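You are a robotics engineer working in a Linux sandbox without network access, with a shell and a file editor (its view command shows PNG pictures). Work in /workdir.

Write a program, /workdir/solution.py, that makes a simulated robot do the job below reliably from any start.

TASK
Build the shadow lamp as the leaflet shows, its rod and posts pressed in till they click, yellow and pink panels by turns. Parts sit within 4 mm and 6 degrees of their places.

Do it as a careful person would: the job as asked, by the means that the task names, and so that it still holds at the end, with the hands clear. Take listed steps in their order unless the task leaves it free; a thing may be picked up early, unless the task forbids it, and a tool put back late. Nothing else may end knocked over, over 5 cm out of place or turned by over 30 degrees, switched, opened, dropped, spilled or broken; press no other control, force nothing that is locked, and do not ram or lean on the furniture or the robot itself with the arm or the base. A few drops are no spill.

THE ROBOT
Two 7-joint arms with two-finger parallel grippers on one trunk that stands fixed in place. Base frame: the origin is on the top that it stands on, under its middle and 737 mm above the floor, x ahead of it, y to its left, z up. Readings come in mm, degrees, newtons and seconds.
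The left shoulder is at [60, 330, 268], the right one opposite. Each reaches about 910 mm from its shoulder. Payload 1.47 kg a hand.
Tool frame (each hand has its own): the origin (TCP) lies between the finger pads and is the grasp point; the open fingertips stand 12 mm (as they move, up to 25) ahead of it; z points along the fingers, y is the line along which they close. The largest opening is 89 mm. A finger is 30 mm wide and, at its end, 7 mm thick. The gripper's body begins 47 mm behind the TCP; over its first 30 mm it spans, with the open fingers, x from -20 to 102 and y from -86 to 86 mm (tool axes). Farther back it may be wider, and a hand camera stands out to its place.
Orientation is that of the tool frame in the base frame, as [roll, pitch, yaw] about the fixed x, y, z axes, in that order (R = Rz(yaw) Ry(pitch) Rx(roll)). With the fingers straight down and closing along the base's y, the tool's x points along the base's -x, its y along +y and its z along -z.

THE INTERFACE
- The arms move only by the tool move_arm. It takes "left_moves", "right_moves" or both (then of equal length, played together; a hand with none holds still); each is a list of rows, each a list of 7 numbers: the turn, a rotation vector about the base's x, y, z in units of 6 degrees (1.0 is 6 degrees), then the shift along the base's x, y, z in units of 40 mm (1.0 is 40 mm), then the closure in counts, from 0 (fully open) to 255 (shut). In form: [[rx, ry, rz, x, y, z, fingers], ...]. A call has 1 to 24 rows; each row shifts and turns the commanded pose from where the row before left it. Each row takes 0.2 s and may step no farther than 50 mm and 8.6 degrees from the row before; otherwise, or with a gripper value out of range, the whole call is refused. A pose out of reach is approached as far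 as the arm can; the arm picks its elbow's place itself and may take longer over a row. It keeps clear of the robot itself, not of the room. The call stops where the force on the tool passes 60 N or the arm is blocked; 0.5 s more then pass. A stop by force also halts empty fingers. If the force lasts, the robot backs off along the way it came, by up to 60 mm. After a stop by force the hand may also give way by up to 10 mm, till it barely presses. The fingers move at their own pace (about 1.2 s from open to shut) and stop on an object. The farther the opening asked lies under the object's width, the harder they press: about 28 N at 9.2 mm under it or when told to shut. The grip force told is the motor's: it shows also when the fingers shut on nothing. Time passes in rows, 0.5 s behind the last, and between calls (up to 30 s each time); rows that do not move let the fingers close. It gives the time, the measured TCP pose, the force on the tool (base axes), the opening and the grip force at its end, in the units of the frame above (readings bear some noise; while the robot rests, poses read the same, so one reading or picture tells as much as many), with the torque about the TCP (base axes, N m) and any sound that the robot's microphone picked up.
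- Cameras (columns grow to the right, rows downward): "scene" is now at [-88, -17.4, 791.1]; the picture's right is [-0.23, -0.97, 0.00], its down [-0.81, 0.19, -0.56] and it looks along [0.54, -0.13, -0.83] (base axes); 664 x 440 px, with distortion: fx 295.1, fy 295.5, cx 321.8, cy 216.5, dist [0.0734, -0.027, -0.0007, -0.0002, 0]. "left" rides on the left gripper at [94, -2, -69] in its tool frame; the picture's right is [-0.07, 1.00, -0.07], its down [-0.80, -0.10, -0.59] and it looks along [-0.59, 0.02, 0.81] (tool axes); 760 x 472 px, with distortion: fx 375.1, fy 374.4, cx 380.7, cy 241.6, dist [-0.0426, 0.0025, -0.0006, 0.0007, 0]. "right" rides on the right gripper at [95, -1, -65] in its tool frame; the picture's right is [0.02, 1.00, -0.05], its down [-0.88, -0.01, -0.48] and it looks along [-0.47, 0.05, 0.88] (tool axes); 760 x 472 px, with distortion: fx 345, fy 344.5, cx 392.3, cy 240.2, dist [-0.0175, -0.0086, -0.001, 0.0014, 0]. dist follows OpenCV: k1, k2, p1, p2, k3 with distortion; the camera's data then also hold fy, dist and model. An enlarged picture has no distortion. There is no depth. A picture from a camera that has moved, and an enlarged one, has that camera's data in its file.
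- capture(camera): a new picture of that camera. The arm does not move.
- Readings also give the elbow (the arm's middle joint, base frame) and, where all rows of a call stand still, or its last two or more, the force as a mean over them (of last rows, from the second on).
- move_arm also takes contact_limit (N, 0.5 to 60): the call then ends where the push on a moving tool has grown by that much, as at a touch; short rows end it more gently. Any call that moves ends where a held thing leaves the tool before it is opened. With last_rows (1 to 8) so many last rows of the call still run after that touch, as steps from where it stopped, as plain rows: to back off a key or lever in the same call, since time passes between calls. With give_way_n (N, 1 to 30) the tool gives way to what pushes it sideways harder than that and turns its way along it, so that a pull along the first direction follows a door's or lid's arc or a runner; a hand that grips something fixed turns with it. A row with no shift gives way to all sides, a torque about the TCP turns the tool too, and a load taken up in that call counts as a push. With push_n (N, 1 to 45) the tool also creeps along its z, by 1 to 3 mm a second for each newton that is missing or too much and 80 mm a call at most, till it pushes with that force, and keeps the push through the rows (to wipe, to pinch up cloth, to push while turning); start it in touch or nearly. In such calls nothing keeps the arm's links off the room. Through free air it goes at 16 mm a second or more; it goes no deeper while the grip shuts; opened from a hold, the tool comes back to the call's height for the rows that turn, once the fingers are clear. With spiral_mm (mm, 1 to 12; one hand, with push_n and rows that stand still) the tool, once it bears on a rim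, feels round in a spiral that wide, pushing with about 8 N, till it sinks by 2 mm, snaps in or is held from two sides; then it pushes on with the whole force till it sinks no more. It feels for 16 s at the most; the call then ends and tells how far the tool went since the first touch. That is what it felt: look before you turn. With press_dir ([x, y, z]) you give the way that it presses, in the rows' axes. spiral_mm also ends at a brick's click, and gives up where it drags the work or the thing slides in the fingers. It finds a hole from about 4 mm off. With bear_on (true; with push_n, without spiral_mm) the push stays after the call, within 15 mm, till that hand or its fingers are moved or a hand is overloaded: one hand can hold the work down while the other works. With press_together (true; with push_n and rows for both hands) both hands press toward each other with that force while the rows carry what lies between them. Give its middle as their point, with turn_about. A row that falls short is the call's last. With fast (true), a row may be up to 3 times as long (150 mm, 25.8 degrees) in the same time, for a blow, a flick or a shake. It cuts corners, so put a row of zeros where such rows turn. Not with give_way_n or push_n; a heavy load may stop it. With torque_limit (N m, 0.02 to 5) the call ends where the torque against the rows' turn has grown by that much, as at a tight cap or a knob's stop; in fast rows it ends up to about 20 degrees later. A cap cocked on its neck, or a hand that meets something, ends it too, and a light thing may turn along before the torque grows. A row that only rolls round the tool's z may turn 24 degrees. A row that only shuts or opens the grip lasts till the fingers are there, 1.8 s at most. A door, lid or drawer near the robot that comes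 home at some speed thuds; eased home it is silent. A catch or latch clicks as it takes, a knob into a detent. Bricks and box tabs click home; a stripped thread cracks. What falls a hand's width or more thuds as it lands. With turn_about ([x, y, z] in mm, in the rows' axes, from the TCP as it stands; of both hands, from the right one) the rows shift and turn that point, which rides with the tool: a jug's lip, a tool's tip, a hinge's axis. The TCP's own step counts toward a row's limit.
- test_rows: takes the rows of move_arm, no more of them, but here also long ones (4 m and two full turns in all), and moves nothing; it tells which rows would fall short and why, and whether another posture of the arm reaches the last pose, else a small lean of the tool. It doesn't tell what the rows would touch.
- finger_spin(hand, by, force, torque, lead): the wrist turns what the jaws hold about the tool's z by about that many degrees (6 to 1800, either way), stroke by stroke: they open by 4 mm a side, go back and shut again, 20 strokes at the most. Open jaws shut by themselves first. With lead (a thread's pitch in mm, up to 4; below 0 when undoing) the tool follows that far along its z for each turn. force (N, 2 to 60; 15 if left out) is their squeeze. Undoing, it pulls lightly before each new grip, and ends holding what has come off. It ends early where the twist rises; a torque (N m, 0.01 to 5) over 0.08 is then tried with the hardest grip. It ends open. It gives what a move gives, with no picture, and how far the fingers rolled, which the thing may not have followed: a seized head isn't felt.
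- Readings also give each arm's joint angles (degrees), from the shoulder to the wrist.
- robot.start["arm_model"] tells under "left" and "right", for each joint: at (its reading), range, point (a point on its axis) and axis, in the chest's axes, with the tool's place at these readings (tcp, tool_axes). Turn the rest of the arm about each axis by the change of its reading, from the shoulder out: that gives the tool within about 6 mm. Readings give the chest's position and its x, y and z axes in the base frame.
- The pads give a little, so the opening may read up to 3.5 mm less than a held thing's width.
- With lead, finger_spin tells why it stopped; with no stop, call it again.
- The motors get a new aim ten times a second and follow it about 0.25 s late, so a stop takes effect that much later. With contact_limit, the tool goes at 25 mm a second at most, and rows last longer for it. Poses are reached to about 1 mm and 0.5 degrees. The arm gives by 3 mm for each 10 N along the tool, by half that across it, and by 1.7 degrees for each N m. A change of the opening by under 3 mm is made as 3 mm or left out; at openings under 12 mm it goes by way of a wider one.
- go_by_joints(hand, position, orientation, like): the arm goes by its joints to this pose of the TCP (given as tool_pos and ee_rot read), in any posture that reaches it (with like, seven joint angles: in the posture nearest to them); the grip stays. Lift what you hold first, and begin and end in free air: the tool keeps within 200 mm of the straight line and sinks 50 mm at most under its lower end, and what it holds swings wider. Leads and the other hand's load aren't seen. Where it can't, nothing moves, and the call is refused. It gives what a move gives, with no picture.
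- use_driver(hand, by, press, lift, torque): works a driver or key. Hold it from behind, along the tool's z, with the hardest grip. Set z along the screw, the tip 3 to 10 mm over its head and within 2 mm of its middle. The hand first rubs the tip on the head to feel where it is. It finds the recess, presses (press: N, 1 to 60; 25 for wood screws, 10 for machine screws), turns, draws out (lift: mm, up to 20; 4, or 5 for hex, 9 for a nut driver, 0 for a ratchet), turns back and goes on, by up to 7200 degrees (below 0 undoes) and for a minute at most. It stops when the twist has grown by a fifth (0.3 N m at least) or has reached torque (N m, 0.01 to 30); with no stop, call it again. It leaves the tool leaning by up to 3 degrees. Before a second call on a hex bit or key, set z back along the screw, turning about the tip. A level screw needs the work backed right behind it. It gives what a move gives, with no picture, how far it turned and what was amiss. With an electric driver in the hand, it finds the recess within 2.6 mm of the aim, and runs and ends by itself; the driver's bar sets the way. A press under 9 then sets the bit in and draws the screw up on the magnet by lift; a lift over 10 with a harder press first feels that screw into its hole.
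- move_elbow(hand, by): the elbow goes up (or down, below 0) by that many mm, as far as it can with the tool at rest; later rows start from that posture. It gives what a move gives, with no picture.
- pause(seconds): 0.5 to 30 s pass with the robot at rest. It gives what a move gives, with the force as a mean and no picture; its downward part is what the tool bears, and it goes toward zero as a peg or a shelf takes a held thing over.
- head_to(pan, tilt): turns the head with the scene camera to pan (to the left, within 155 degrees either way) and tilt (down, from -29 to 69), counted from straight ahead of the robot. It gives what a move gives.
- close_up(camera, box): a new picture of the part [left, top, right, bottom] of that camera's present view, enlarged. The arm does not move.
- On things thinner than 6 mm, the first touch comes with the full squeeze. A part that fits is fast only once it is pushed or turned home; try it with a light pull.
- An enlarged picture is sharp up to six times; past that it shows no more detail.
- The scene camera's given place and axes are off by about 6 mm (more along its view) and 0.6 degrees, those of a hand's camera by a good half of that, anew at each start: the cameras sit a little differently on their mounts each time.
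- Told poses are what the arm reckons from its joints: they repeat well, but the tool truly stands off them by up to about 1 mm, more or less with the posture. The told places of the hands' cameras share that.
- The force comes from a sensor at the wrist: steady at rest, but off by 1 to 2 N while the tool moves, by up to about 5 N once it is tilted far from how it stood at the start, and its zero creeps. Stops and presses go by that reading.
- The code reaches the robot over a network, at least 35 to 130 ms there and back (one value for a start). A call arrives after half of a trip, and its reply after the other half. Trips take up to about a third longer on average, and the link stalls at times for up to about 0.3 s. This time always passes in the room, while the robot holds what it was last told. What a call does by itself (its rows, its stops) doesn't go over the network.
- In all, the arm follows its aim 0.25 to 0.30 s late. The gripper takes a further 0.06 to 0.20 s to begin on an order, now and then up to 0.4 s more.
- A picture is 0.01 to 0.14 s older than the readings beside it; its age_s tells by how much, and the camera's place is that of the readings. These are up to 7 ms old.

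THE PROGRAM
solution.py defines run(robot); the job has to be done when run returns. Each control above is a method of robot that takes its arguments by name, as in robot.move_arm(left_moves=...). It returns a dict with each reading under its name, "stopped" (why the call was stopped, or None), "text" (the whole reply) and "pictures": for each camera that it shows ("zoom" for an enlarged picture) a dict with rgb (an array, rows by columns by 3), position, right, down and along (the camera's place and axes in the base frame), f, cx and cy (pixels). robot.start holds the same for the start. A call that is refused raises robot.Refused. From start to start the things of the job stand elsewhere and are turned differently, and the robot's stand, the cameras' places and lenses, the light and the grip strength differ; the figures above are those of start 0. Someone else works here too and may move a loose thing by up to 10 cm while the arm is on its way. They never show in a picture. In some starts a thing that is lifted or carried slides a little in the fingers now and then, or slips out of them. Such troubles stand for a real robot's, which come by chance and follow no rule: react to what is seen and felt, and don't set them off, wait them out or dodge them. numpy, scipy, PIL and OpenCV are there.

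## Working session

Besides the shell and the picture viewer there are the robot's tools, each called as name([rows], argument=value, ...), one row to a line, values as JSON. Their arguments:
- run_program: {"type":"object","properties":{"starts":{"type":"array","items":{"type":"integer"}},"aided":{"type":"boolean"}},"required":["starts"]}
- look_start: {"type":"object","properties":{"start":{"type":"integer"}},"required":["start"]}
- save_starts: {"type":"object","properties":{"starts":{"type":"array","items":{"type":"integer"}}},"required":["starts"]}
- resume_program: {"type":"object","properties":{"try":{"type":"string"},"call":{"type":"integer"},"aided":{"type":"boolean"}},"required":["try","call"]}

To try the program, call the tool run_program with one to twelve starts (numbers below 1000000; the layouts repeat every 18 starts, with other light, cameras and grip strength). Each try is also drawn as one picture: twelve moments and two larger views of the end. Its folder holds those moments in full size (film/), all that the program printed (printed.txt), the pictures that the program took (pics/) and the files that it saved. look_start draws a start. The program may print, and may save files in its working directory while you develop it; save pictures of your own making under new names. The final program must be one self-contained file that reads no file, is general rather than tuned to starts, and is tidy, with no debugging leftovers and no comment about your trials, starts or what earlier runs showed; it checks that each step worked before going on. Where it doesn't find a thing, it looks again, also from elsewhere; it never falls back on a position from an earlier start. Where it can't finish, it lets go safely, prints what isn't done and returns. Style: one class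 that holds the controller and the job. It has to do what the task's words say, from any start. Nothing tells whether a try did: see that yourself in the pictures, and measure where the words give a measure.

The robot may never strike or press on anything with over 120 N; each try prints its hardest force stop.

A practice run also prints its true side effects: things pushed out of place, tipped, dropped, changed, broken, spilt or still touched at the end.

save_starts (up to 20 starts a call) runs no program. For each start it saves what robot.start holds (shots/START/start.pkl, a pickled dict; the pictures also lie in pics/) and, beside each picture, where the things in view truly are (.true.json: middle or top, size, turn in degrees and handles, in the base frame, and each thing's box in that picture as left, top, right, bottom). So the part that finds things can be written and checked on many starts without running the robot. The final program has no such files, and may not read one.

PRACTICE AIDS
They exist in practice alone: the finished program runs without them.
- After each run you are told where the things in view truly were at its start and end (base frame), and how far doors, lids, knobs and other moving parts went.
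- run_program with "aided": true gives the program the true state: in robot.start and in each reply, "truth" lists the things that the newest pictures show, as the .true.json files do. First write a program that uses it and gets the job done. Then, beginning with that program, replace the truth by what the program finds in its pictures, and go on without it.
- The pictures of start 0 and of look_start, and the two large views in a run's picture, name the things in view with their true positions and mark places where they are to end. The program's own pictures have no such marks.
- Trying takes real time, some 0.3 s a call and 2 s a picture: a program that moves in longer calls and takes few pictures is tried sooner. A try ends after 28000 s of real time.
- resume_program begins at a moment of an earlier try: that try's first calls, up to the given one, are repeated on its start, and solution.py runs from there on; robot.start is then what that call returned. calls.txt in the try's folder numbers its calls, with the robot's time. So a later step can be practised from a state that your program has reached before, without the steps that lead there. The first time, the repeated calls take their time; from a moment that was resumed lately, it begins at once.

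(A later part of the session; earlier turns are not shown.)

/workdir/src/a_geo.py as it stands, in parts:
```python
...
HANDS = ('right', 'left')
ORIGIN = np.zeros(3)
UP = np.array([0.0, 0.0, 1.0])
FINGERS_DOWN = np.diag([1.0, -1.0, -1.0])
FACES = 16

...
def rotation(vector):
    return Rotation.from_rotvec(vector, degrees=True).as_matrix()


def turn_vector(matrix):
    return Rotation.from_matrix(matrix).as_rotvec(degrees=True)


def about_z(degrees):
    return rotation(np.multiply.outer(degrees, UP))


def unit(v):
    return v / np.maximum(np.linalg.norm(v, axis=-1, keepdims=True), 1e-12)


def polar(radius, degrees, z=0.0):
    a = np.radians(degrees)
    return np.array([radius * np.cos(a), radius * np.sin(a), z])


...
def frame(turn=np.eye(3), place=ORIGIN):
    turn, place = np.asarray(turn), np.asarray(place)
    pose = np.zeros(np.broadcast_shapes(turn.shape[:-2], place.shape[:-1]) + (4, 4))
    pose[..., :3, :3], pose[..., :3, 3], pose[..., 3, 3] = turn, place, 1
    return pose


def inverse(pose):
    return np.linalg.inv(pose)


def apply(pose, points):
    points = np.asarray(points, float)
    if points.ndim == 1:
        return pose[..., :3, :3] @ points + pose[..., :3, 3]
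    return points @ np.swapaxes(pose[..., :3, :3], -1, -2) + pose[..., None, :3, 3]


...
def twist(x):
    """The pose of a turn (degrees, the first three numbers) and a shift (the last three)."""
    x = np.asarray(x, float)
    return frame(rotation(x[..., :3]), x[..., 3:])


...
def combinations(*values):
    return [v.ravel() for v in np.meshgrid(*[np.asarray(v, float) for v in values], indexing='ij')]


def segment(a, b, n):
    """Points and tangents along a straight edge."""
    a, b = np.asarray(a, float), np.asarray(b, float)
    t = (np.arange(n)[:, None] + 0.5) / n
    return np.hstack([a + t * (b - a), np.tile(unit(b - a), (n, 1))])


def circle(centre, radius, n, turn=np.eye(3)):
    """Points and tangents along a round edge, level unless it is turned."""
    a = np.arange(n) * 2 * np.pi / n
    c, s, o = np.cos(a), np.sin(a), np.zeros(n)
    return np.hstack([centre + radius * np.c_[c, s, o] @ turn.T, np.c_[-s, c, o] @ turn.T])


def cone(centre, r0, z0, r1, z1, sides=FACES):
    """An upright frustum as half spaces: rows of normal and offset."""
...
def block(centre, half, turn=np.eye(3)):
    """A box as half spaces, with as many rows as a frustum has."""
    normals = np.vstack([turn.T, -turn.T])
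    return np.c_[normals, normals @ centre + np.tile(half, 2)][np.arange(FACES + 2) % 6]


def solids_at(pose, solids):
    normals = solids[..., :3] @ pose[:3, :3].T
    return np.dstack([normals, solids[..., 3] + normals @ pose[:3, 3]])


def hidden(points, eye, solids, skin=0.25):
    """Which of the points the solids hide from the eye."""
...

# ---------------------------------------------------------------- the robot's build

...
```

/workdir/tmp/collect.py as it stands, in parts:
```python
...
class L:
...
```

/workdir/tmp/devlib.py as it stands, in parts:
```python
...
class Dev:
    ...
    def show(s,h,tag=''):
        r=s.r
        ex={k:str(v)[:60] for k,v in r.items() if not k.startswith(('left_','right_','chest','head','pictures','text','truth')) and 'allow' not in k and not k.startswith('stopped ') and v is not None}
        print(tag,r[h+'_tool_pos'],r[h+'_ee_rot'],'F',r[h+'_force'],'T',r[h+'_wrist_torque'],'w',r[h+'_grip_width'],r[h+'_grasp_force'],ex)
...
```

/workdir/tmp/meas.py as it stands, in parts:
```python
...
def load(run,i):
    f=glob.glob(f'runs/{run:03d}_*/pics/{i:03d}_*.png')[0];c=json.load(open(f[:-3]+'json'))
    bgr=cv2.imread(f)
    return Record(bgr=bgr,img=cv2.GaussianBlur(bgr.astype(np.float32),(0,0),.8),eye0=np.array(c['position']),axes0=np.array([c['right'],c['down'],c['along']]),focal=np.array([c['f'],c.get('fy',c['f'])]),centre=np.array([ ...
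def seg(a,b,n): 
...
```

View /workdir/tmp/a.png

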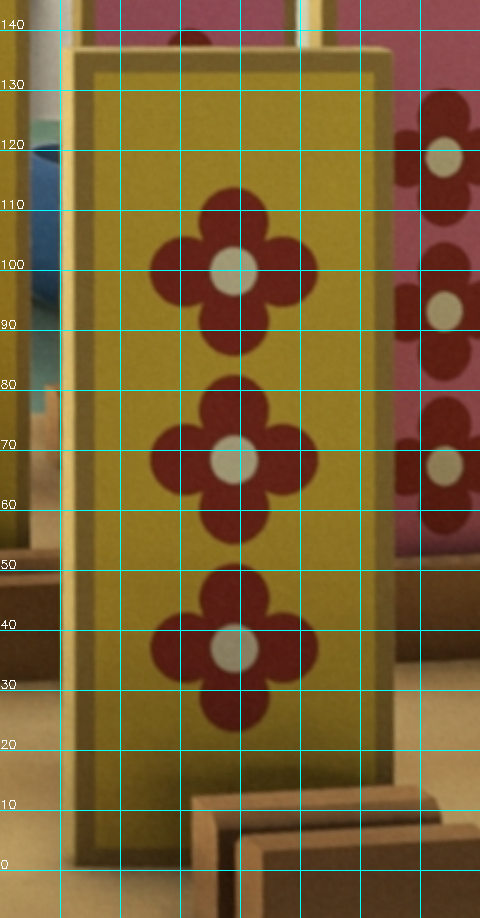

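```bash
cd /workdir && python - <<'EOF'
s=open('src/a_geo.py').read()
i=s.index("# ---------------------------------------------------------------- the robot's build")
open('src/a_geo.py','w').write(s[:i])
open('src/d_robot.py','w').write(s[i:])
EOF
cat > src/b_shapes.py <<'EOF'
# ---------------------------------------------------------------- the parts' shapes

COLUMNS = dict(edges=6, prints=6, rounds=5, balls=4)


def merged(*shapes, **more):
    """One shape of several: sharp edges, printed edges, round walls, solids and covering balls."""
    pieces = [vars(s) for s in shapes] + [more]
    shape = Record(**{key: np.vstack([np.reshape(p.get(key, ()), (-1, width)) for p in pieces])
                      for key, width in COLUMNS.items()})
    shape.solids = np.vstack([np.reshape(p.get('solids', ()), (-1, FACES + 2, 4)) for p in pieces])
    return shape


def scaled(shape, s):
    return Record(edges=shape.edges * [s, s, s, 1, 1, 1], prints=shape.prints * [s, s, s, 1, 1, 1],
                  rounds=shape.rounds * [s, s, s, s, 1], solids=shape.solids * [1, 1, 1, s],
                  balls=shape.balls * s)


def lathe(profile, rims, centre=ORIGIN, n=20):
    """A turned body from its (radius, height) profile; rims lists the corners that show."""
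    rounds, solids, balls = [], [], []
    for (r0, z0), (r1, z1) in zip(profile, profile[1:]):
        if z1 > z0:
            solids.append(cone(centre, r0, z0, r1, z1))
            for r, _, z in segment([r0, 0, z0], [r1, 0, z1], int((z1 - z0) / 6) + 2)[:, :3]:
                rounds.append([*centre[:2], z, r, (r1 - r0) / (z1 - z0)])
                if r < 6:
                    balls.append([*centre[:2], z, r])
                else:
                    balls += [[*p[:3], 4] for p in circle(centre + UP * z, r - 3.5, int(r * 0.7))]
    edges = [circle(centre + UP * profile[i][1], profile[i][0], n) for i in rims]
    return merged(edges=edges, rounds=rounds, solids=solids, balls=balls)


def slab(centre, half, turn=np.eye(3), step=7):
    counts = [int(2 * h / step) + 1 for h in half]
    cells = np.transpose(combinations(*[(np.arange(n) + 0.5) / n * 2 - 1 for n in counts]))
    radius = np.linalg.norm(np.divide(half, counts)) * 0.9
    return merged(solids=block(np.asarray(centre, float), half, turn),
                  balls=np.c_[centre + cells * half @ turn.T, np.full(len(cells), radius)])


def socket(centre, outer, mouth, bore):
    wall = lathe([(outer, 9.4), (outer, 21.7)], [], centre)
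    return merged(wall, edges=[circle(centre + UP * z, r, 20)
                               for r, z in ((outer, 23.2), (mouth, 23.2), (bore, 21.7))])


def base_shape():
    pieces = [socket(ORIGIN, 8.66, 4.46, 2.96)]
    for a in range(0, 360, 60):
        turn = about_z(a + 30)
        pieces.append(merged(socket(polar(75, a), 9.45, 6.4, 4.88),
                             edges=segment(polar(92.6, a, 9.4), polar(92.6, a + 60, 9.4), 16)))
        for side in (-1, 1):
            lines = [segment(turn @ [64.95 + side * w, -25, z], turn @ [64.95 + side * w, 25, z], 8)
                     for w, z in ((6.05, 25.1), (2.05, 23.0))]
            pieces.append(merged(slab(turn @ [64.95 + side * 4.05, 0, 11.5], [2, 27, 11.5], turn, 9),
                                 solids=block(turn @ [64.95 + side * 5, 0, 12.5], [1, 27, 12.5], turn),
                                 edges=lines))
    return merged(*pieces, solids=cone(ORIGIN, 92.6, 0, 92.6, 9.4, 6))


def ring_shape():
    lights = [lathe([(2.3, 15.4), (2.3, 19.1), (1.0, 21.15)], [], polar(12.5, a))
              for a in range(0, 360, 60)]
    return merged(lathe([(20.1, 0), (20.1, 15.4)], [0, 1], n=40), *lights,
                  edges=circle(UP * 15.4, 3.55, 12))


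def drum_shape():
    return merged(lathe([(41.6, 0), (41.6, 68)], [0, 1], n=48),
                  lathe([(8.65, 68), (8.65, 83.4), (6.7, 85.4)], [1]), edges=circle(UP * 68, 40.6, 48))


def panel_shape():
    corners = np.array([[-26.8, 0, 0], [26.8, 0, 0], [26.8, 0, 136.5], [-26.8, 0, 136.5]])
    face, upright = np.array([0, 2.0, 0]), rotation([90, 0, 0])
    edges, prints = [], []
    for a, b in zip(corners, np.roll(corners, 1, axis=0)):
        edges.append(segment(a - face * 0.8, a + face * 0.8, 3))
        edges += [segment(a + f, b + f, int(np.linalg.norm(b - a) / 7)) for f in (face, -face)]
    for centre in [f + UP * z for f in (face, -face) for z in (36.95, 68.25, 99.55)]:
        prints.append(circle(centre, 4.1, 8, upright))
        for k in range(4):
            petal = circle(centre + upright @ polar(8.2, 90 * k), 5.8, 12, upright)
            prints.append(petal[np.array([-2, 0, 2]) + 3 * k])
    return merged(slab(UP * 68.25, [26.8, 2, 68.25], step=6), edges=np.vstack(edges),
                  prints=np.vstack(prints))


def roof_shape():
    pieces = [lathe([(9.3, 27.6), (10.6, 33.5), (10.6, 49), (5.8, 55.8)], [2, 3])]
    for a in range(0, 360, 60):
        corner, turn = polar(75, a), about_z(a + 30)
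        spoke = segment(polar(68, a, 7), polar(10, a, 30), 9)[:, :3]
        lines = [segment(turn @ [x, -27, z], turn @ [x, 27, z], 8)
                 for x in (59.45, 70.45) for z in (0, 7.2)]
        pieces.append(merged(lathe([(10.1, 0), (10.1, 7.2)], [1], corner, 14),
                             edges=circle(corner + UP * 7.2, 3.8, 14), balls=np.c_[spoke, [4] * 9]))
        pieces.append(merged(slab(turn @ [64.95, 0, 3.6], [5.5, 35, 3.6], turn, 8), edges=lines))
    return merged(*pieces)


SHAPES = dict(
    base=base_shape(), ring=ring_shape(), drum=drum_shape(), panel=panel_shape(), roof=roof_shape(),
    rod=lathe([(2.85, 0), (2.85, 115.1), (1.0, 120.1)], [0, 2], n=14),
    post=lathe([(4.4, 0), (4.8, 1.5), (4.8, 144), (3.3, 144), (3.3, 152.5), (1.2, 157.5)], [0, 2, 5], n=16),
    holder=merged(lathe([(12, 0), (12, 30)], [1]), edges=circle(UP * 30, 5.5, 12)))


EOF
cat > src/c_vision.py <<'EOF'
# ---------------------------------------------------------------- seeing

def make_view(picture, correction=np.eye(4), solids=merged().solids):
    """A picture with its camera's true pose and the solids (fingers) that stand before it."""
    axes = np.transpose([picture['right'], picture['down'], picture['along']])
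    return Record(image=np.asarray(picture['rgb']), blurred={}, solids=solids,
                  pose=frame(axes, picture['position']) @ correction, dist=picture.get('dist'),
                  focal=np.array([picture['f'], picture.get('fy', picture['f'])]),
                  centre=np.array([picture['cx'], picture['cy']]) - 0.5)


def blurred(view, sigma):
    if sigma not in view.blurred:
        view.blurred[sigma] = cv2.GaussianBlur(view.image.astype(np.float32), (0, 0), sigma)
    return view.blurred[sigma]


def project(view, points):
    q = (np.asarray(points, float) - view.pose[:3, 3]) @ view.pose[:3, :3]
    depth = np.maximum(q[..., 2], 1.0)
    x, y = q[..., 0] / depth, q[..., 1] / depth
    if view.dist is not None:
        k1, k2, p1, p2 = view.dist[:4]
        r2 = np.minimum(x * x + y * y, 2.6)
        g = 1 + k1 * r2 + k2 * r2 * r2 + 2 * np.clip(p1 * y + p2 * x, -0.1, 0.1)
        x, y = x * g + p2 * r2, y * g + p1 * r2
    return np.stack([x, y], -1) * view.focal + view.centre


def in_picture(view, pixels, border=3):
    return ((pixels > border) & (pixels < np.array(view.image.shape[1::-1]) - 1 - border)).all(-1)


def sample(image, pixels):
    flat = pixels.reshape(-1, 2).astype(np.float32)
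    padded = np.vstack([flat, np.zeros((-len(flat) % 1024 + 1024, 2), np.float32)])
    out = cv2.remap(image, padded.reshape(-1, 1024, 2), None, cv2.INTER_LINEAR,
                    borderMode=cv2.BORDER_REPLICATE)
    return out.reshape((-1,) + image.shape[2:])[:len(flat)].reshape(pixels.shape[:-1] + image.shape[2:])


def chroma(colours):
    return (colours + 4.0) / (colours + 4.0).sum(-1, keepdims=True)


def outline(shape, eye):
    """Points and tangents of the edges and silhouettes that an eye sees, in the shape's frame."""
    rows = [shape.edges]
    if abs(eye[1]) > 0.12 * np.linalg.norm(eye):
        rows.append(shape.prints)
    centres, radii, slopes = shape.rounds[:, :3], shape.rounds[:, 3], shape.rounds[:, 4]
    e = eye - centres
    cosine = (radii + slopes * e[:, 2]) / np.maximum(np.hypot(e[:, 0], e[:, 1]), 1e-6)
    for side in (-1, 1):
        a = np.arctan2(e[:, 1], e[:, 0]) + side * np.arccos(np.clip(cosine, -1, 1))
        out = np.c_[np.cos(a), np.sin(a), 0 * a]
        rows.append(np.c_[centres + radii[:, None] * out,
                          unit(slopes[:, None] * out + UP)][np.abs(cosine) < 0.97])
    rows = np.vstack(rows)
    return rows[~hidden(rows[:, :3], eye, shape.solids)]


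def in_sight(view, points, others):
    """Which points the picture shows, with neither fingers nor the other parts before them."""
    eye, pixels = view.pose[:3, 3], project(view, points)
    seen = in_picture(view, pixels) & ~hidden(points, eye, view.solids)
    for other in others:
        spread = project(view, apply(other.pose, other.shape.edges[:, :3]))
        near = seen & ((pixels > spread.min(0) - 15) & (pixels < spread.max(0) + 15)).all(1)
        seen[near] = ~hidden(points[near], eye, solids_at(other.pose, other.shape.solids), 0.1)
    return seen


def probe(view, shape, pose, others, reach):
    """The picture's edges to both sides of each outline point: their offsets and their weights."""
    eye = view.pose[:3, 3]
    rows = outline(shape, apply(inverse(pose), eye))
    rows = rows[in_sight(view, apply(pose, rows[:, :3]), others)]
    if len(rows) < 4:
        return None
    points = apply(pose, rows[:, :3])
    pixels = project(view, points)
    along = unit(project(view, points + 0.1 * rows[:, 3:] @ pose[:3, :3].T) - pixels)
    across = along[:, ::-1] * [-1, 1]
    density = view.focal[0] / ((points - eye) @ view.pose[:3, 2])
    step = np.maximum(0.5, reach * density / 4)
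    blur = 0.8 * 2.0 ** np.clip(np.round(np.log2(np.median(step))), 0, 2)
    offsets = step[:, None] * np.arange(-13, 14)
    lines = pixels[:, None] + offsets[..., None] * across[:, None]
    a, b, c = (sample(blurred(view, blur), lines + k * 1.5 * blur * along[:, None]) for k in (-1, 0, 1))
    mean = (a + b + c) / 3
    rise = np.linalg.norm(mean[:, 2:] - mean[:, :-2], axis=2) * blur / (2 * step[:, None])
    before, peak, after = rise[:, :-2], rise[:, 1:-1], rise[:, 2:]
    strength = (peak - np.linalg.norm(c - a, axis=2)[:, 2:-2] / 2 - 0.3).clip(0)
    strength *= (peak >= before) & (peak > after)
    between = np.clip(0.5 * (before - after) / np.minimum(before - 2 * peak + after, -1e-6), -1, 1)
    slope = ((project(view, points[:, None] + 0.1 * np.eye(3)) - pixels[:, None]) * across[:, None]).sum(2)
    return Record(points=points, view=view, slope=10 * slope / density[:, None], pixels=pixels,
                  offsets=(offsets[:, 2:-2] + between * step[:, None]) / density[:, None],
                  weights=strength / (strength + 5), width=np.maximum(reach, 0.7 / density))


def fit(shape, pose, views, leeway, reaches, others=(), anchor=None, calibrate=False):
    """Moves a shape from the expected pose until its outline lies on the pictures' edges.

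    leeway tells how far it may be turned and shifted, about the anchor's axes, and how many percent
    larger it may be. With calibrate, the camera's seat on the hand is found as well.
    """
    anchor = pose if anchor is None else anchor
    seat = [0.5, 0.5, 0.5, 5, 5, 6] if calibrate else [1e-4] * 6
    slack = [0.4 if len(views) > 1 else 1e-4] * (3 * len(views))
    prior = np.r_[(list(leeway) + [1e-4])[:7], seat, slack] ** -2.0
    x = np.zeros(len(prior))
    found = Record(pose=pose, support=0.0, count=0, size=1.0, seat=np.eye(4), strain=0.0)
    for reach in reaches:
        body, probes, blocks = scaled(shape, found.size), [], []
        for i, view in enumerate(views):
            own = slice(13 + 3 * i, 16 + 3 * i)
            camera = view.pose @ found.seat @ frame(place=x[own])
            p = probe(Record(**{**vars(view), 'pose': camera}), body, found.pose, others, reach)
            if p:
                rows = np.zeros((len(p.points), len(x)))
                rows[:, :3] = np.radians(np.cross(p.points - apply(anchor, x[3:6]), p.slope)) @ anchor[:3, :3]
                rows[:, 3:6] = p.slope @ anchor[:3, :3]
                rows[:, 6] = ((p.points - found.pose[:3, 3]) * p.slope).sum(1) / 100
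                rows[:, 7:10] = -np.radians(np.cross(p.points - camera[:3, 3], p.slope)) @ camera[:3, :3]
                rows[:, 10:13] = rows[:, own] = -p.slope @ camera[:3, :3]
                probes.append(p)
                blocks.append(rows)
        if not probes:
            break
        jacobian, start = np.vstack(blocks), x.copy()
        offsets, weights, width = (np.concatenate([getattr(p, key) for p in probes])
                                   for key in ('offsets', 'weights', 'width'))
        for _ in range(6):
            misses = offsets - (jacobian @ (x - start))[:, None]
            votes = weights * np.exp(-0.5 * (misses / width[:, None]) ** 2) + 1e-12
            total = votes.sum(1)
            trust = total / (total + 0.12)
            weighted = jacobian.T * (trust / width ** 2)
            x = x + np.linalg.solve(weighted @ jacobian + np.diag(prior),
                                    weighted @ ((votes * misses).sum(1) / total) - prior * x)
        found = Record(pose=anchor @ twist(x[:6]) @ inverse(anchor) @ pose, size=1 + x[6] / 100,
                       seat=twist(x[7:13]), support=trust.sum() / (len(trust) + 4), count=len(trust),
                       strain=np.sqrt((prior * x * x)[:6].sum()))
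    return found


def edge_field(image):
    """Edge directions as doubled angles, of length one where an edge is clear."""
    gx, gy = (cv2.Sobel(image, -1, dx, 1 - dx, scale=1 / 8) for dx in (1, 0))
    xx, yy, xy = (np.einsum('ijk,ijk->ij', a, b) for a, b in ((gx, gx), (gy, gy), (gx, gy)))
    return np.dstack([yy - xx, -2 * xy]) / (xx + yy + 12)[..., None]


def open_to_view(view, points):
    """Pixels of a grid of points, and which of them lie in the picture and clear of the fingers."""
    pixels, coarse = project(view, points), points[::6, ::6]
    covered = hidden(coarse.reshape(-1, 3), view.pose[:3, 3], view.solids, -2).reshape(coarse.shape[:2])
    return pixels, in_picture(view, pixels) & (cv2.resize(np.float32(covered), points.shape[1::-1]) == 0)


def level_edges(views, grid, height):
    """The edges that the views agree on in a level plane over the grid."""
    total, count = 0.0, 1.0
    for view in views:
        pixels, seen = open_to_view(view, grid + UP * height)
        total = total + edge_field(sample(blurred(view, 0.8), pixels)) * seen[..., None]
        count = count + seen[..., None]
    return np.float32(total / count)


def upright_edges(views, grid, radius, low, high):
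    """How well the views agree on an upright cylinder's two sides at each point of the grid."""
    total, count = 0.0, 1.0
    for view in views:
        field = edge_field(blurred(view, 0.8))
        away = (grid - view.pose[:3, 3]) * [1, 1, 0]
        beside = unit(np.cross(away, UP)) * radius
        seen = np.linalg.norm(away, axis=2) > 50
        seen &= open_to_view(view, grid + UP * low)[1] & open_to_view(view, grid + UP * high)[1]
        sides = []
        for side in (-1, 1):
            foot, top = (project(view, (grid + side * beside + UP * z)[seen]) for z in (low, high))
            dx, dy = unit(top - foot).T
            mean = sum(sample(field, foot + t * (top - foot)) for t in np.linspace(0, 1, 10)) / 10
            sides.append(mean[:, 0] * (dx * dx - dy * dy) + mean[:, 1] * 2 * dx * dy)
        score = np.zeros(seen.shape)
        score[seen] = 0.7 * np.min(sides, axis=0) + 0.3 * np.max(sides, axis=0)
        total, count = total + score, count + seen
    return np.float32(total / count)


EOF
cat >> src/d_robot.py <<'EOF'
def hand_boxes(opening, camera):
    """The hand as boxes in its tool frame, fingers first: rows of middle and half size."""
    w = opening / 2
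    finger = [(15, w, w + 7, -19, FINGERTIP), (9.5, w + 7, w + 14, -19, 13), (10, w, w + 21, -19, -3),
              (15, w, w + 33, -36, -19), (15, w, 55 + 0.85 * w, -50, -36)]
    spans = [(-x, x, *sorted([side * y0, side * y1]), z0, z1)
             for x, y0, y1, z0, z1 in finger for side in (-1, 1)]
    x, y, z = camera
    spans += [(-24, 24, -55 - 0.7 * w, 55 + 0.7 * w, -77, -47), (-31, 31, -52, 52, -120, -77),
              (-38, 38, -52, 52, -160, -120), (-57, 0, -30, 30, -124, -87), (-50, 50, -50, 50, -340, -160),
              (x - 18, x + 20, y - 16, y + 16, z - 42, z + 5), (0, x, -16, 16, -130, z - 5)]
    spans = np.reshape(spans, (-1, 3, 2))
    return np.hstack([spans.mean(2), np.diff(spans)[..., 0] / 2])


def finger_solids(tool, opening):
    return solids_at(tool, np.array([block(b[:3], b[3:]) for b in hand_boxes(opening, ORIGIN)[:8]]))


EOF
sed -i 's/^FACES = 16$/FACES = 16\nFINGERTIP = 23.6/' src/a_geo.py
cat > tmp/lib.py <<'EOF'
import glob,json,pickle,time,sys,os
for f in sorted(glob.glob('/workdir/src/[a-y]_*.py')): exec(compile(open(f).read(),f,'exec'))
np.set_printoptions(suppress=True,precision=2,linewidth=170)
def draw(view,items,k=1,others=()):
    im=cv2.resize(view.image[...,::-1].copy(),None,fx=2,fy=2)
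    for shape,pose,*c in items:
        P=apply(pose,outline(shape,apply(inverse(pose),view.pose[:3,3]))[:,:3]);P=P[in_sight(view,P,others)]
        for x in project(view,P): cv2.circle(im,(int((x[0]*2+.5)*16),int((x[1]*2+.5)*16)),20,c[0] if c else (255,255,0),-1,cv2.LINE_AA,4)
    return cv2.resize(im,(int(760*k),int(472*k)),interpolation=cv2.INTER_AREA)
def sheet(ims,cols=2,out='tmp/a.png'):
    ims=list(ims)
    while len(ims)%cols: ims.append(ims[0]*0)
    cv2.imwrite(out,np.vstack([np.hstack(ims[i:i+cols]) for i in range(0,len(ims),cols)]))
def truth(start): return json.load(open(f'shots/{start%18}/pics/000_scene.true.json'))['things']
EOF
cat > tmp/t1.py <<'EOF'
exec(open('tmp/lib.py').read())
st=int(sys.argv[1]);d=f'runs/009_start{st}';L=pickle.load(open(d+'/log.pkl','rb'));fs=sorted(glob.glob(d+'/pics/*.png'))[3:]
V=[(tag,h,make_view(dict(c,rgb=cv2.imread(f)[...,::-1]),solids=finger_solids(T,88) if T is not None else merged().solids)) for (tag,h,c,T),f in zip(L['log'],fs)]
ims=[];S=[]
for h in HANDS:
    C=[v for t,hh,v in V if t=='cal' and hh==h];t0=time.time()
    R=[fit(SHAPES['base'],frame(about_z(a),L['B']*[1,1,.5]),C[1:2],[.01,.01,10,15,15,8],[8,6,4,2,1]) for a in range(0,60,15)]
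    print([round(r.support,2) for r in R]);r=max(R,key=lambda r:r.support)
    r=fit(SHAPES['base'],r.pose,C,[.1,.1,5,15,15,15,4],[8,6,4,3,2,1.5,1,.7,.5,.4],calibrate=True)
    print(h,r.pose[:3,3],turn_vector(r.pose[:3,:3]),r.size,r.seat[:3,3],turn_vector(r.seat[:3,:3]),r.support,time.time()-t0)
    for t,hh,v in V:
        if hh==h: v.pose=v.pose@r.seat
    ims+=[draw(v,[(scaled(SHAPES['base'],r.size),r.pose)]) for v in C[:2]];S.append(r)
sheet(ims)
pickle.dump(([v for t,h,v in V if t=='survey'],S,L['board']),open(f'tmp/v{st}.pkl','wb'))
EOF
python tmp/t1.py 4; python tmp/t1.py 3
```

```text
[np.float64(0.87), np.float64(0.87), np.float64(0.86), np.float64(0.87)]
right [471.12 187.09   3.38] [ 0.18  0.03 25.09] 0.9695030377445938 [ 3.41 -0.6  -6.21] [-0.03 -0.28  0.18] 0.8053311332741664 0.9337241649627686
[np.float64(0.87), np.float64(0.87), np.float64(0.87), np.float64(0.87)]
left [470.59 186.56   2.86] [-0.03 -0.05 25.44] 0.9724092071702508 [-1.45 -2.07 -1.6 ] [-0.07 -0.12 -0.2 ] 0.8070235998748346 0.9161179065704346
[np.float64(0.84), np.float64(0.78), np.float64(0.33), np.float64(0.84)]
right [ 512.   -151.36    9.88] [ 0.16 -0.16 -2.3 ] 0.9747858303891087 [-0.93 -0.19 -0.07] [ 0.25 -0.13 -0.22] 0.7649974286386502 0.8181679248809814
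[np.float64(0.86), np.float64(0.86), np.float64(0.39), np.float64(0.86)]
left [ 510.97 -152.11    9.61] [ 0.04 -0.12 -2.15] 0.9753459118265689 [-0.67  1.33 -5.25] [ 0.31 -0.32 -0.31] 0.8004950520449353 0.8276124000549316
```

View /workdir/tmp/a.png

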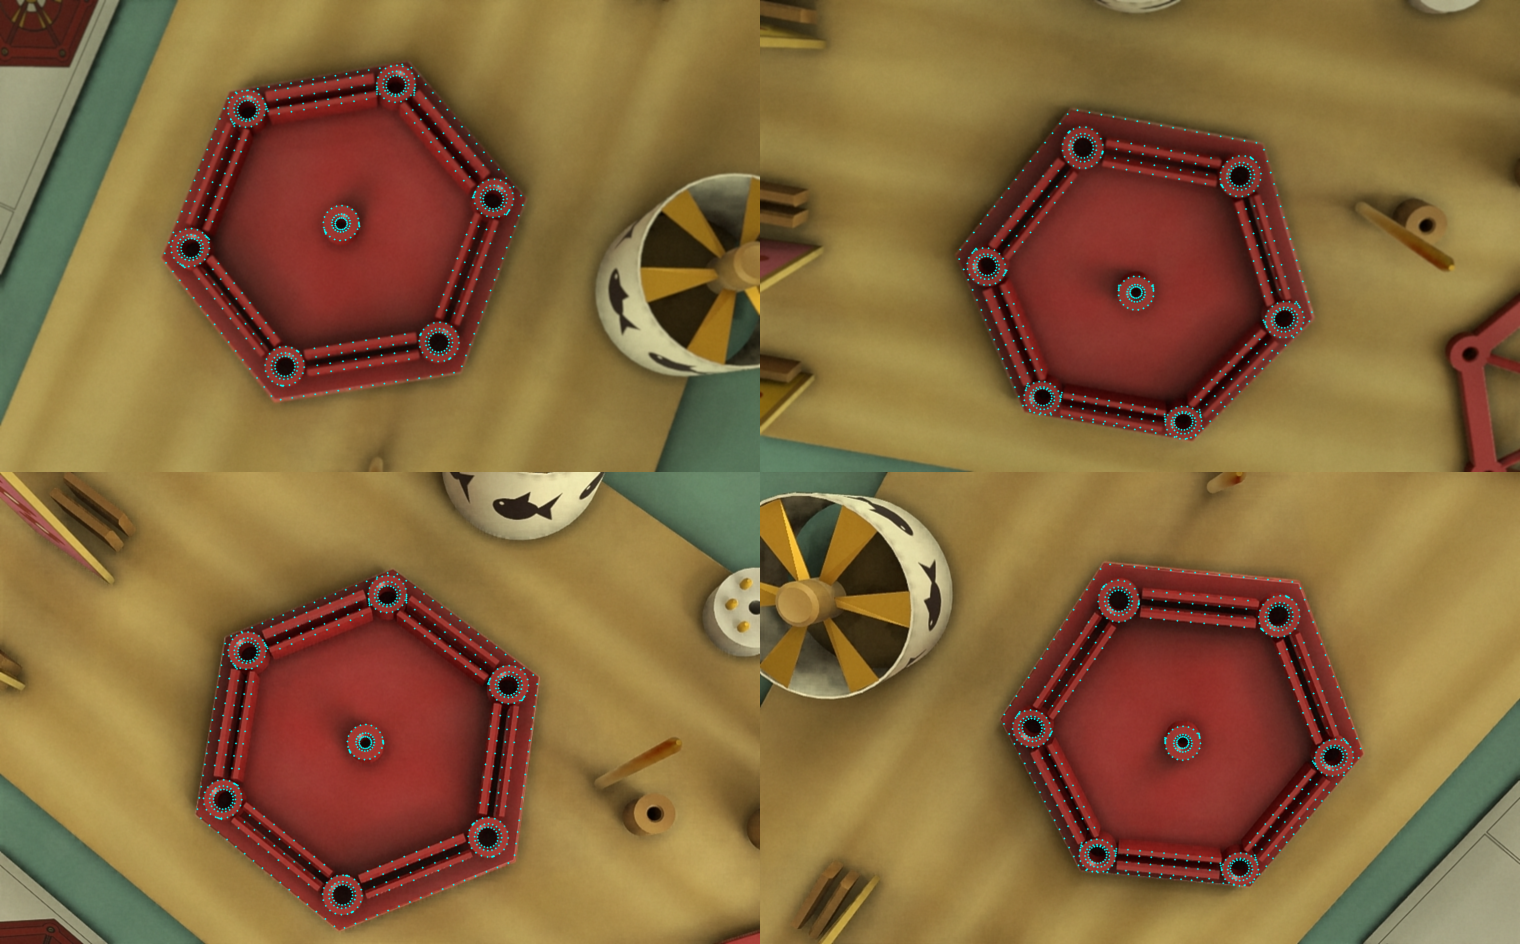

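```bash
cd /workdir && python - <<'EOF'
import json
for s in range(18):
    t=json.load(open(f'shots/{s}/pics/000_scene.true.json'))['things']
    d={}
    for x in t: d.setdefault(x['name'].split()[-1],x['size'])
    print(s,d,t[-1]['foot_top_z'])
EOF
```

```text
0 {'ring': [40.0, 38.0, 21.0], 'drum': [82.0, 82.0, 84.0], 'panel': [53.0, 4.0, 134.0], 'roof': [167.0, 145.0, 55.0], 'rod': [6.0, 5.0, 118.0], 'post': [9.0, 9.0, 155.0]} [4.0, 159.0]
1 {'ring': [40.0, 38.0, 21.0], 'drum': [83.0, 83.0, 85.0], 'panel': [53.0, 4.0, 135.0], 'roof': [168.0, 146.0, 55.0], 'rod': [6.0, 5.0, 119.0], 'post': [10.0, 10.0, 156.0]} [7.0, 163.0]
2 {'ring': [40.0, 38.0, 21.0], 'drum': [83.0, 83.0, 85.0], 'panel': [54.0, 4.0, 136.0], 'roof': [169.0, 147.0, 56.0], 'rod': [6.0, 5.0, 120.0], 'post': [10.0, 10.0, 157.0]} [3.0, 160.0]
3 {'ring': [40.0, 38.0, 21.0], 'drum': [83.0, 83.0, 84.0], 'panel': [53.0, 4.0, 135.0], 'roof': [168.0, 145.0, 55.0], 'rod': [6.0, 5.0, 119.0], 'post': [9.0, 9.0, 156.0]} [9.0, 165.0]
4 {'ring': [39.0, 37.0, 20.0], 'drum': [81.0, 81.0, 83.0], 'panel': [52.0, 4.0, 132.0], 'roof': [165.0, 142.0, 54.0], 'rod': [6.0, 5.0, 116.0], 'post': [9.0, 9.0, 152.0]} [4.0, 157.0]
5 {'ring': [40.0, 38.0, 21.0], 'drum': [83.0, 83.0, 85.0], 'panel': [54.0, 4.0, 136.0], 'roof': [169.0, 147.0, 56.0], 'rod': [6.0, 5.0, 120.0], 'post': [10.0, 10.0, 157.0]} [8.0, 165.0]
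6 {'ring': [40.0, 38.0, 21.0], 'drum': [83.0, 83.0, 85.0], 'panel': [53.0, 4.0, 136.0], 'roof': [169.0, 146.0, 55.0], 'rod': [6.0, 5.0, 119.0], 'post': [10.0, 10.0, 157.0]} [10.0, 167.0]
7 {'ring': [41.0, 39.0, 22.0], 'drum': [86.0, 86.0, 88.0], 'panel': [55.0, 4.0, 140.0], 'roof': [175.0, 151.0, 57.0], 'rod': [6.0, 6.0, 123.0], 'post': [10.0, 10.0, 162.0]} [11.0, 172.0]
8 {'ring': [42.0, 40.0, 22.0], 'drum': [86.0, 86.0, 88.0], 'panel': [56.0, 4.0, 141.0], 'roof': [176.0, 152.0, 58.0], 'rod': [6.0, 6.0, 124.0], 'post': [10.0, 10.0, 163.0]} [12.0, 175.0]
9 {'ring': [42.0, 40.0, 22.0], 'drum': [87.0, 87.0, 89.0], 'panel': [56.0, 4.0, 142.0], 'roof': [176.0, 153.0, 58.0], 'rod': [6.0, 6.0, 125.0], 'post': [10.0, 10.0, 163.0]} [10.0, 174.0]
10 {'ring': [41.0, 39.0, 21.0], 'drum': [85.0, 85.0, 86.0], 'panel': [54.0, 4.0, 138.0], 'roof': [172.0, 149.0, 56.0], 'rod': [6.0, 6.0, 121.0], 'post': [10.0, 10.0, 159.0]} [7.0, 166.0]
11 {'ring': [40.0, 38.0, 21.0], 'drum': [84.0, 84.0, 86.0], 'panel': [54.0, 4.0, 137.0], 'roof': [170.0, 147.0, 56.0], 'rod': [6.0, 5.0, 120.0], 'post': [10.0, 10.0, 158.0]} [6.0, 163.0]
12 {'ring': [39.0, 37.0, 20.0], 'drum': [80.0, 80.0, 82.0], 'panel': [52.0, 4.0, 131.0], 'roof': [164.0, 142.0, 54.0], 'rod': [6.0, 5.0, 116.0], 'post': [9.0, 9.0, 152.0]} [4.0, 156.0]
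13 {'ring': [39.0, 37.0, 21.0], 'drum': [81.0, 81.0, 83.0], 'panel': [52.0, 4.0, 133.0], 'roof': [165.0, 143.0, 54.0], 'rod': [6.0, 5.0, 117.0], 'post': [9.0, 9.0, 153.0]} [8.0, 161.0]
14 {'ring': [42.0, 40.0, 22.0], 'drum': [87.0, 87.0, 89.0], 'panel': [56.0, 4.0, 142.0], 'roof': [177.0, 153.0, 58.0], 'rod': [6.0, 6.0, 125.0], 'post': [10.0, 10.0, 164.0]} [8.0, 172.0]
15 {'ring': [40.0, 38.0, 21.0], 'drum': [83.0, 83.0, 85.0], 'panel': [53.0, 4.0, 135.0], 'roof': [169.0, 146.0, 55.0], 'rod': [6.0, 5.0, 119.0], 'post': [10.0, 10.0, 156.0]} [9.0, 165.0]
16 {'ring': [40.0, 38.0, 21.0], 'drum': [83.0, 83.0, 85.0], 'panel': [54.0, 4.0, 136.0], 'roof': [169.0, 147.0, 56.0], 'rod': [6.0, 5.0, 120.0], 'post': [10.0, 10.0, 157.0]} [8.0, 165.0]
17 {'ring': [41.0, 39.0, 22.0], 'drum': [85.0, 85.0, 87.0], 'panel': [55.0, 4.0, 139.0], 'roof': [174.0, 150.0, 57.0], 'rod': [6.0, 6.0, 123.0], 'post': [10.0, 10.0, 161.0]} [4.0, 164.0]
```

```bash
cd /workdir && cat > tmp/t2.py <<'EOF'
exec(open('tmp/lib.py').read())
for st in (3,4):
    V,S,board=pickle.load(open(f'tmp/v{st}.pkl','rb'))
    T=[Record(kind=t['name'].split()[-1],pose=frame(about_z(t['yaw']),t['centre'][:2]+t['foot_top_z'][:1])) for t in truth(st)]
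    for t in T: t.shape=scaled(SHAPES[t.kind],S[0].size)
    for t in T:
        t0=time.time();r=fit(t.shape,t.pose,V,[.1,.1,5,4,4,2,3],[3,2,1.5,1,.7,.5],others=[o for o in T if o is not t])
        print(st,t.kind,r.pose[:3,3]-t.pose[:3,3],round(r.size*S[0].size,4),round(r.support,2),r.count,round(time.time()-t0,1))
EOF
python tmp/t2.py
```

```text
3 ring [ 0.8   1.28 -2.28] 0.9854 0.72 1211 0.3
3 drum [ 1.58  1.67 -0.8 ] 0.9763 0.71 1895 0.2
3 panel [-0.41  0.3   0.76] 0.975 0.68 1222 0.2
3 panel [0.14 1.5  0.29] 0.9743 0.66 1382 0.2
3 panel [0.31 2.21 0.6 ] 0.9731 0.66 1456 0.2
3 panel [-0.38  1.67 -0.47] 0.9783 0.64 1051 0.2
3 panel [-1.01  1.59  1.14] 0.9769 0.63 1240 0.2
3 panel [0.5  1.03 1.59] 0.9731 0.68 860 0.2
3 roof [ 0.46 -0.98 -2.4 ] 0.9823 0.68 3247 0.4
3 rod [1.28 0.55 2.81] 0.9444 0.61 730 0.2
3 post [1.8  0.04 1.91] 0.9564 0.63 653 0.2
3 post [1.25 0.42 0.76] 0.9629 0.57 689 0.2
3 post [1.   0.88 0.45] 0.9745 0.59 812 0.2
3 post [1.07 0.4  0.91] 0.9657 0.55 696 0.2
3 post [0.61 0.73 0.94] 0.9671 0.53 792 0.2
3 post [1.13 0.08 0.4 ] 0.974 0.52 758 0.2
4 ring [ 0.34  0.33 -1.04] 0.9686 0.78 952 0.2
4 drum [1.28 0.26 0.1 ] 0.9626 0.77 1587 0.2
4 panel [-0.67 -0.35  0.39] 0.9612 0.75 1056 0.2
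4 panel [-0.07 -0.55 -0.41] 0.9672 0.73 1136 0.2
4 panel [-0.21 -0.12 -0.24] 0.9656 0.75 937 0.2
4 panel [-0.06 -0.45 -0.05] 0.9656 0.72 1289 0.2
4 panel [-0.3  -0.51  0.04] 0.9627 0.73 868 0.2
4 panel [ 0.6   0.68 -0.29] 0.9659 0.73 998 0.2
4 roof [ 0.72 -1.48  0.19] 0.9676 0.69 3662 0.4
4 rod [ 0.79 -0.46  1.94] 0.9477 0.69 755 0.2
4 post [ 0.1  -0.35  0.55] 0.9545 0.67 815 0.2
4 post [ 0.47 -1.32  0.87] 0.9602 0.65 822 0.2
4 post [ 0.41 -0.53  1.37] 0.9596 0.63 944 0.2
4 post [ 0.16 -0.78  0.6 ] 0.9602 0.64 838 0.2
4 post [ 1.25 -0.51  0.67] 0.9625 0.6 783 0.2
4 post [0.14 0.02 0.94] 0.9646 0.59 1026 0.2
```

```bash
cd /workdir && cat > tmp/t3.py <<'EOF'
exec(open('tmp/lib.py').read())
ims=[]
for st,h in ((1,'left'),(2,'right'),(5,'left'),(7,'right')):
    s=pickle.load(open(f'shots/{st}/start.pkl','rb'));v=make_view(s['pictures'][h]);print(s[h+'_grip_width'])
    T=frame(Rotation.from_euler('xyz',s[h+'_ee_rot'],degrees=True).as_matrix(),s[h+'_tool_pos'])
    im=cv2.resize((255*(v.image[...,::-1]/255)**.6).astype(np.uint8),None,fx=2.4,fy=2.4,interpolation=cv2.INTER_CUBIC)
    P=np.transpose(combinations([-15,15],[-51.4,-44.4,44.4,51.4],[12,-10,-30]))
    for x in project(v,apply(T,P)): cv2.circle(im,(int((x[0]+.5)*2.4),int((x[1]+.5)*2.4)),3,(255,255,0),-1)
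    ims.append(im[-430:])
sheet(ims,1)
EOF
python tmp/t3.py
```

```text
88.8
88.7
88.8
88.8
```

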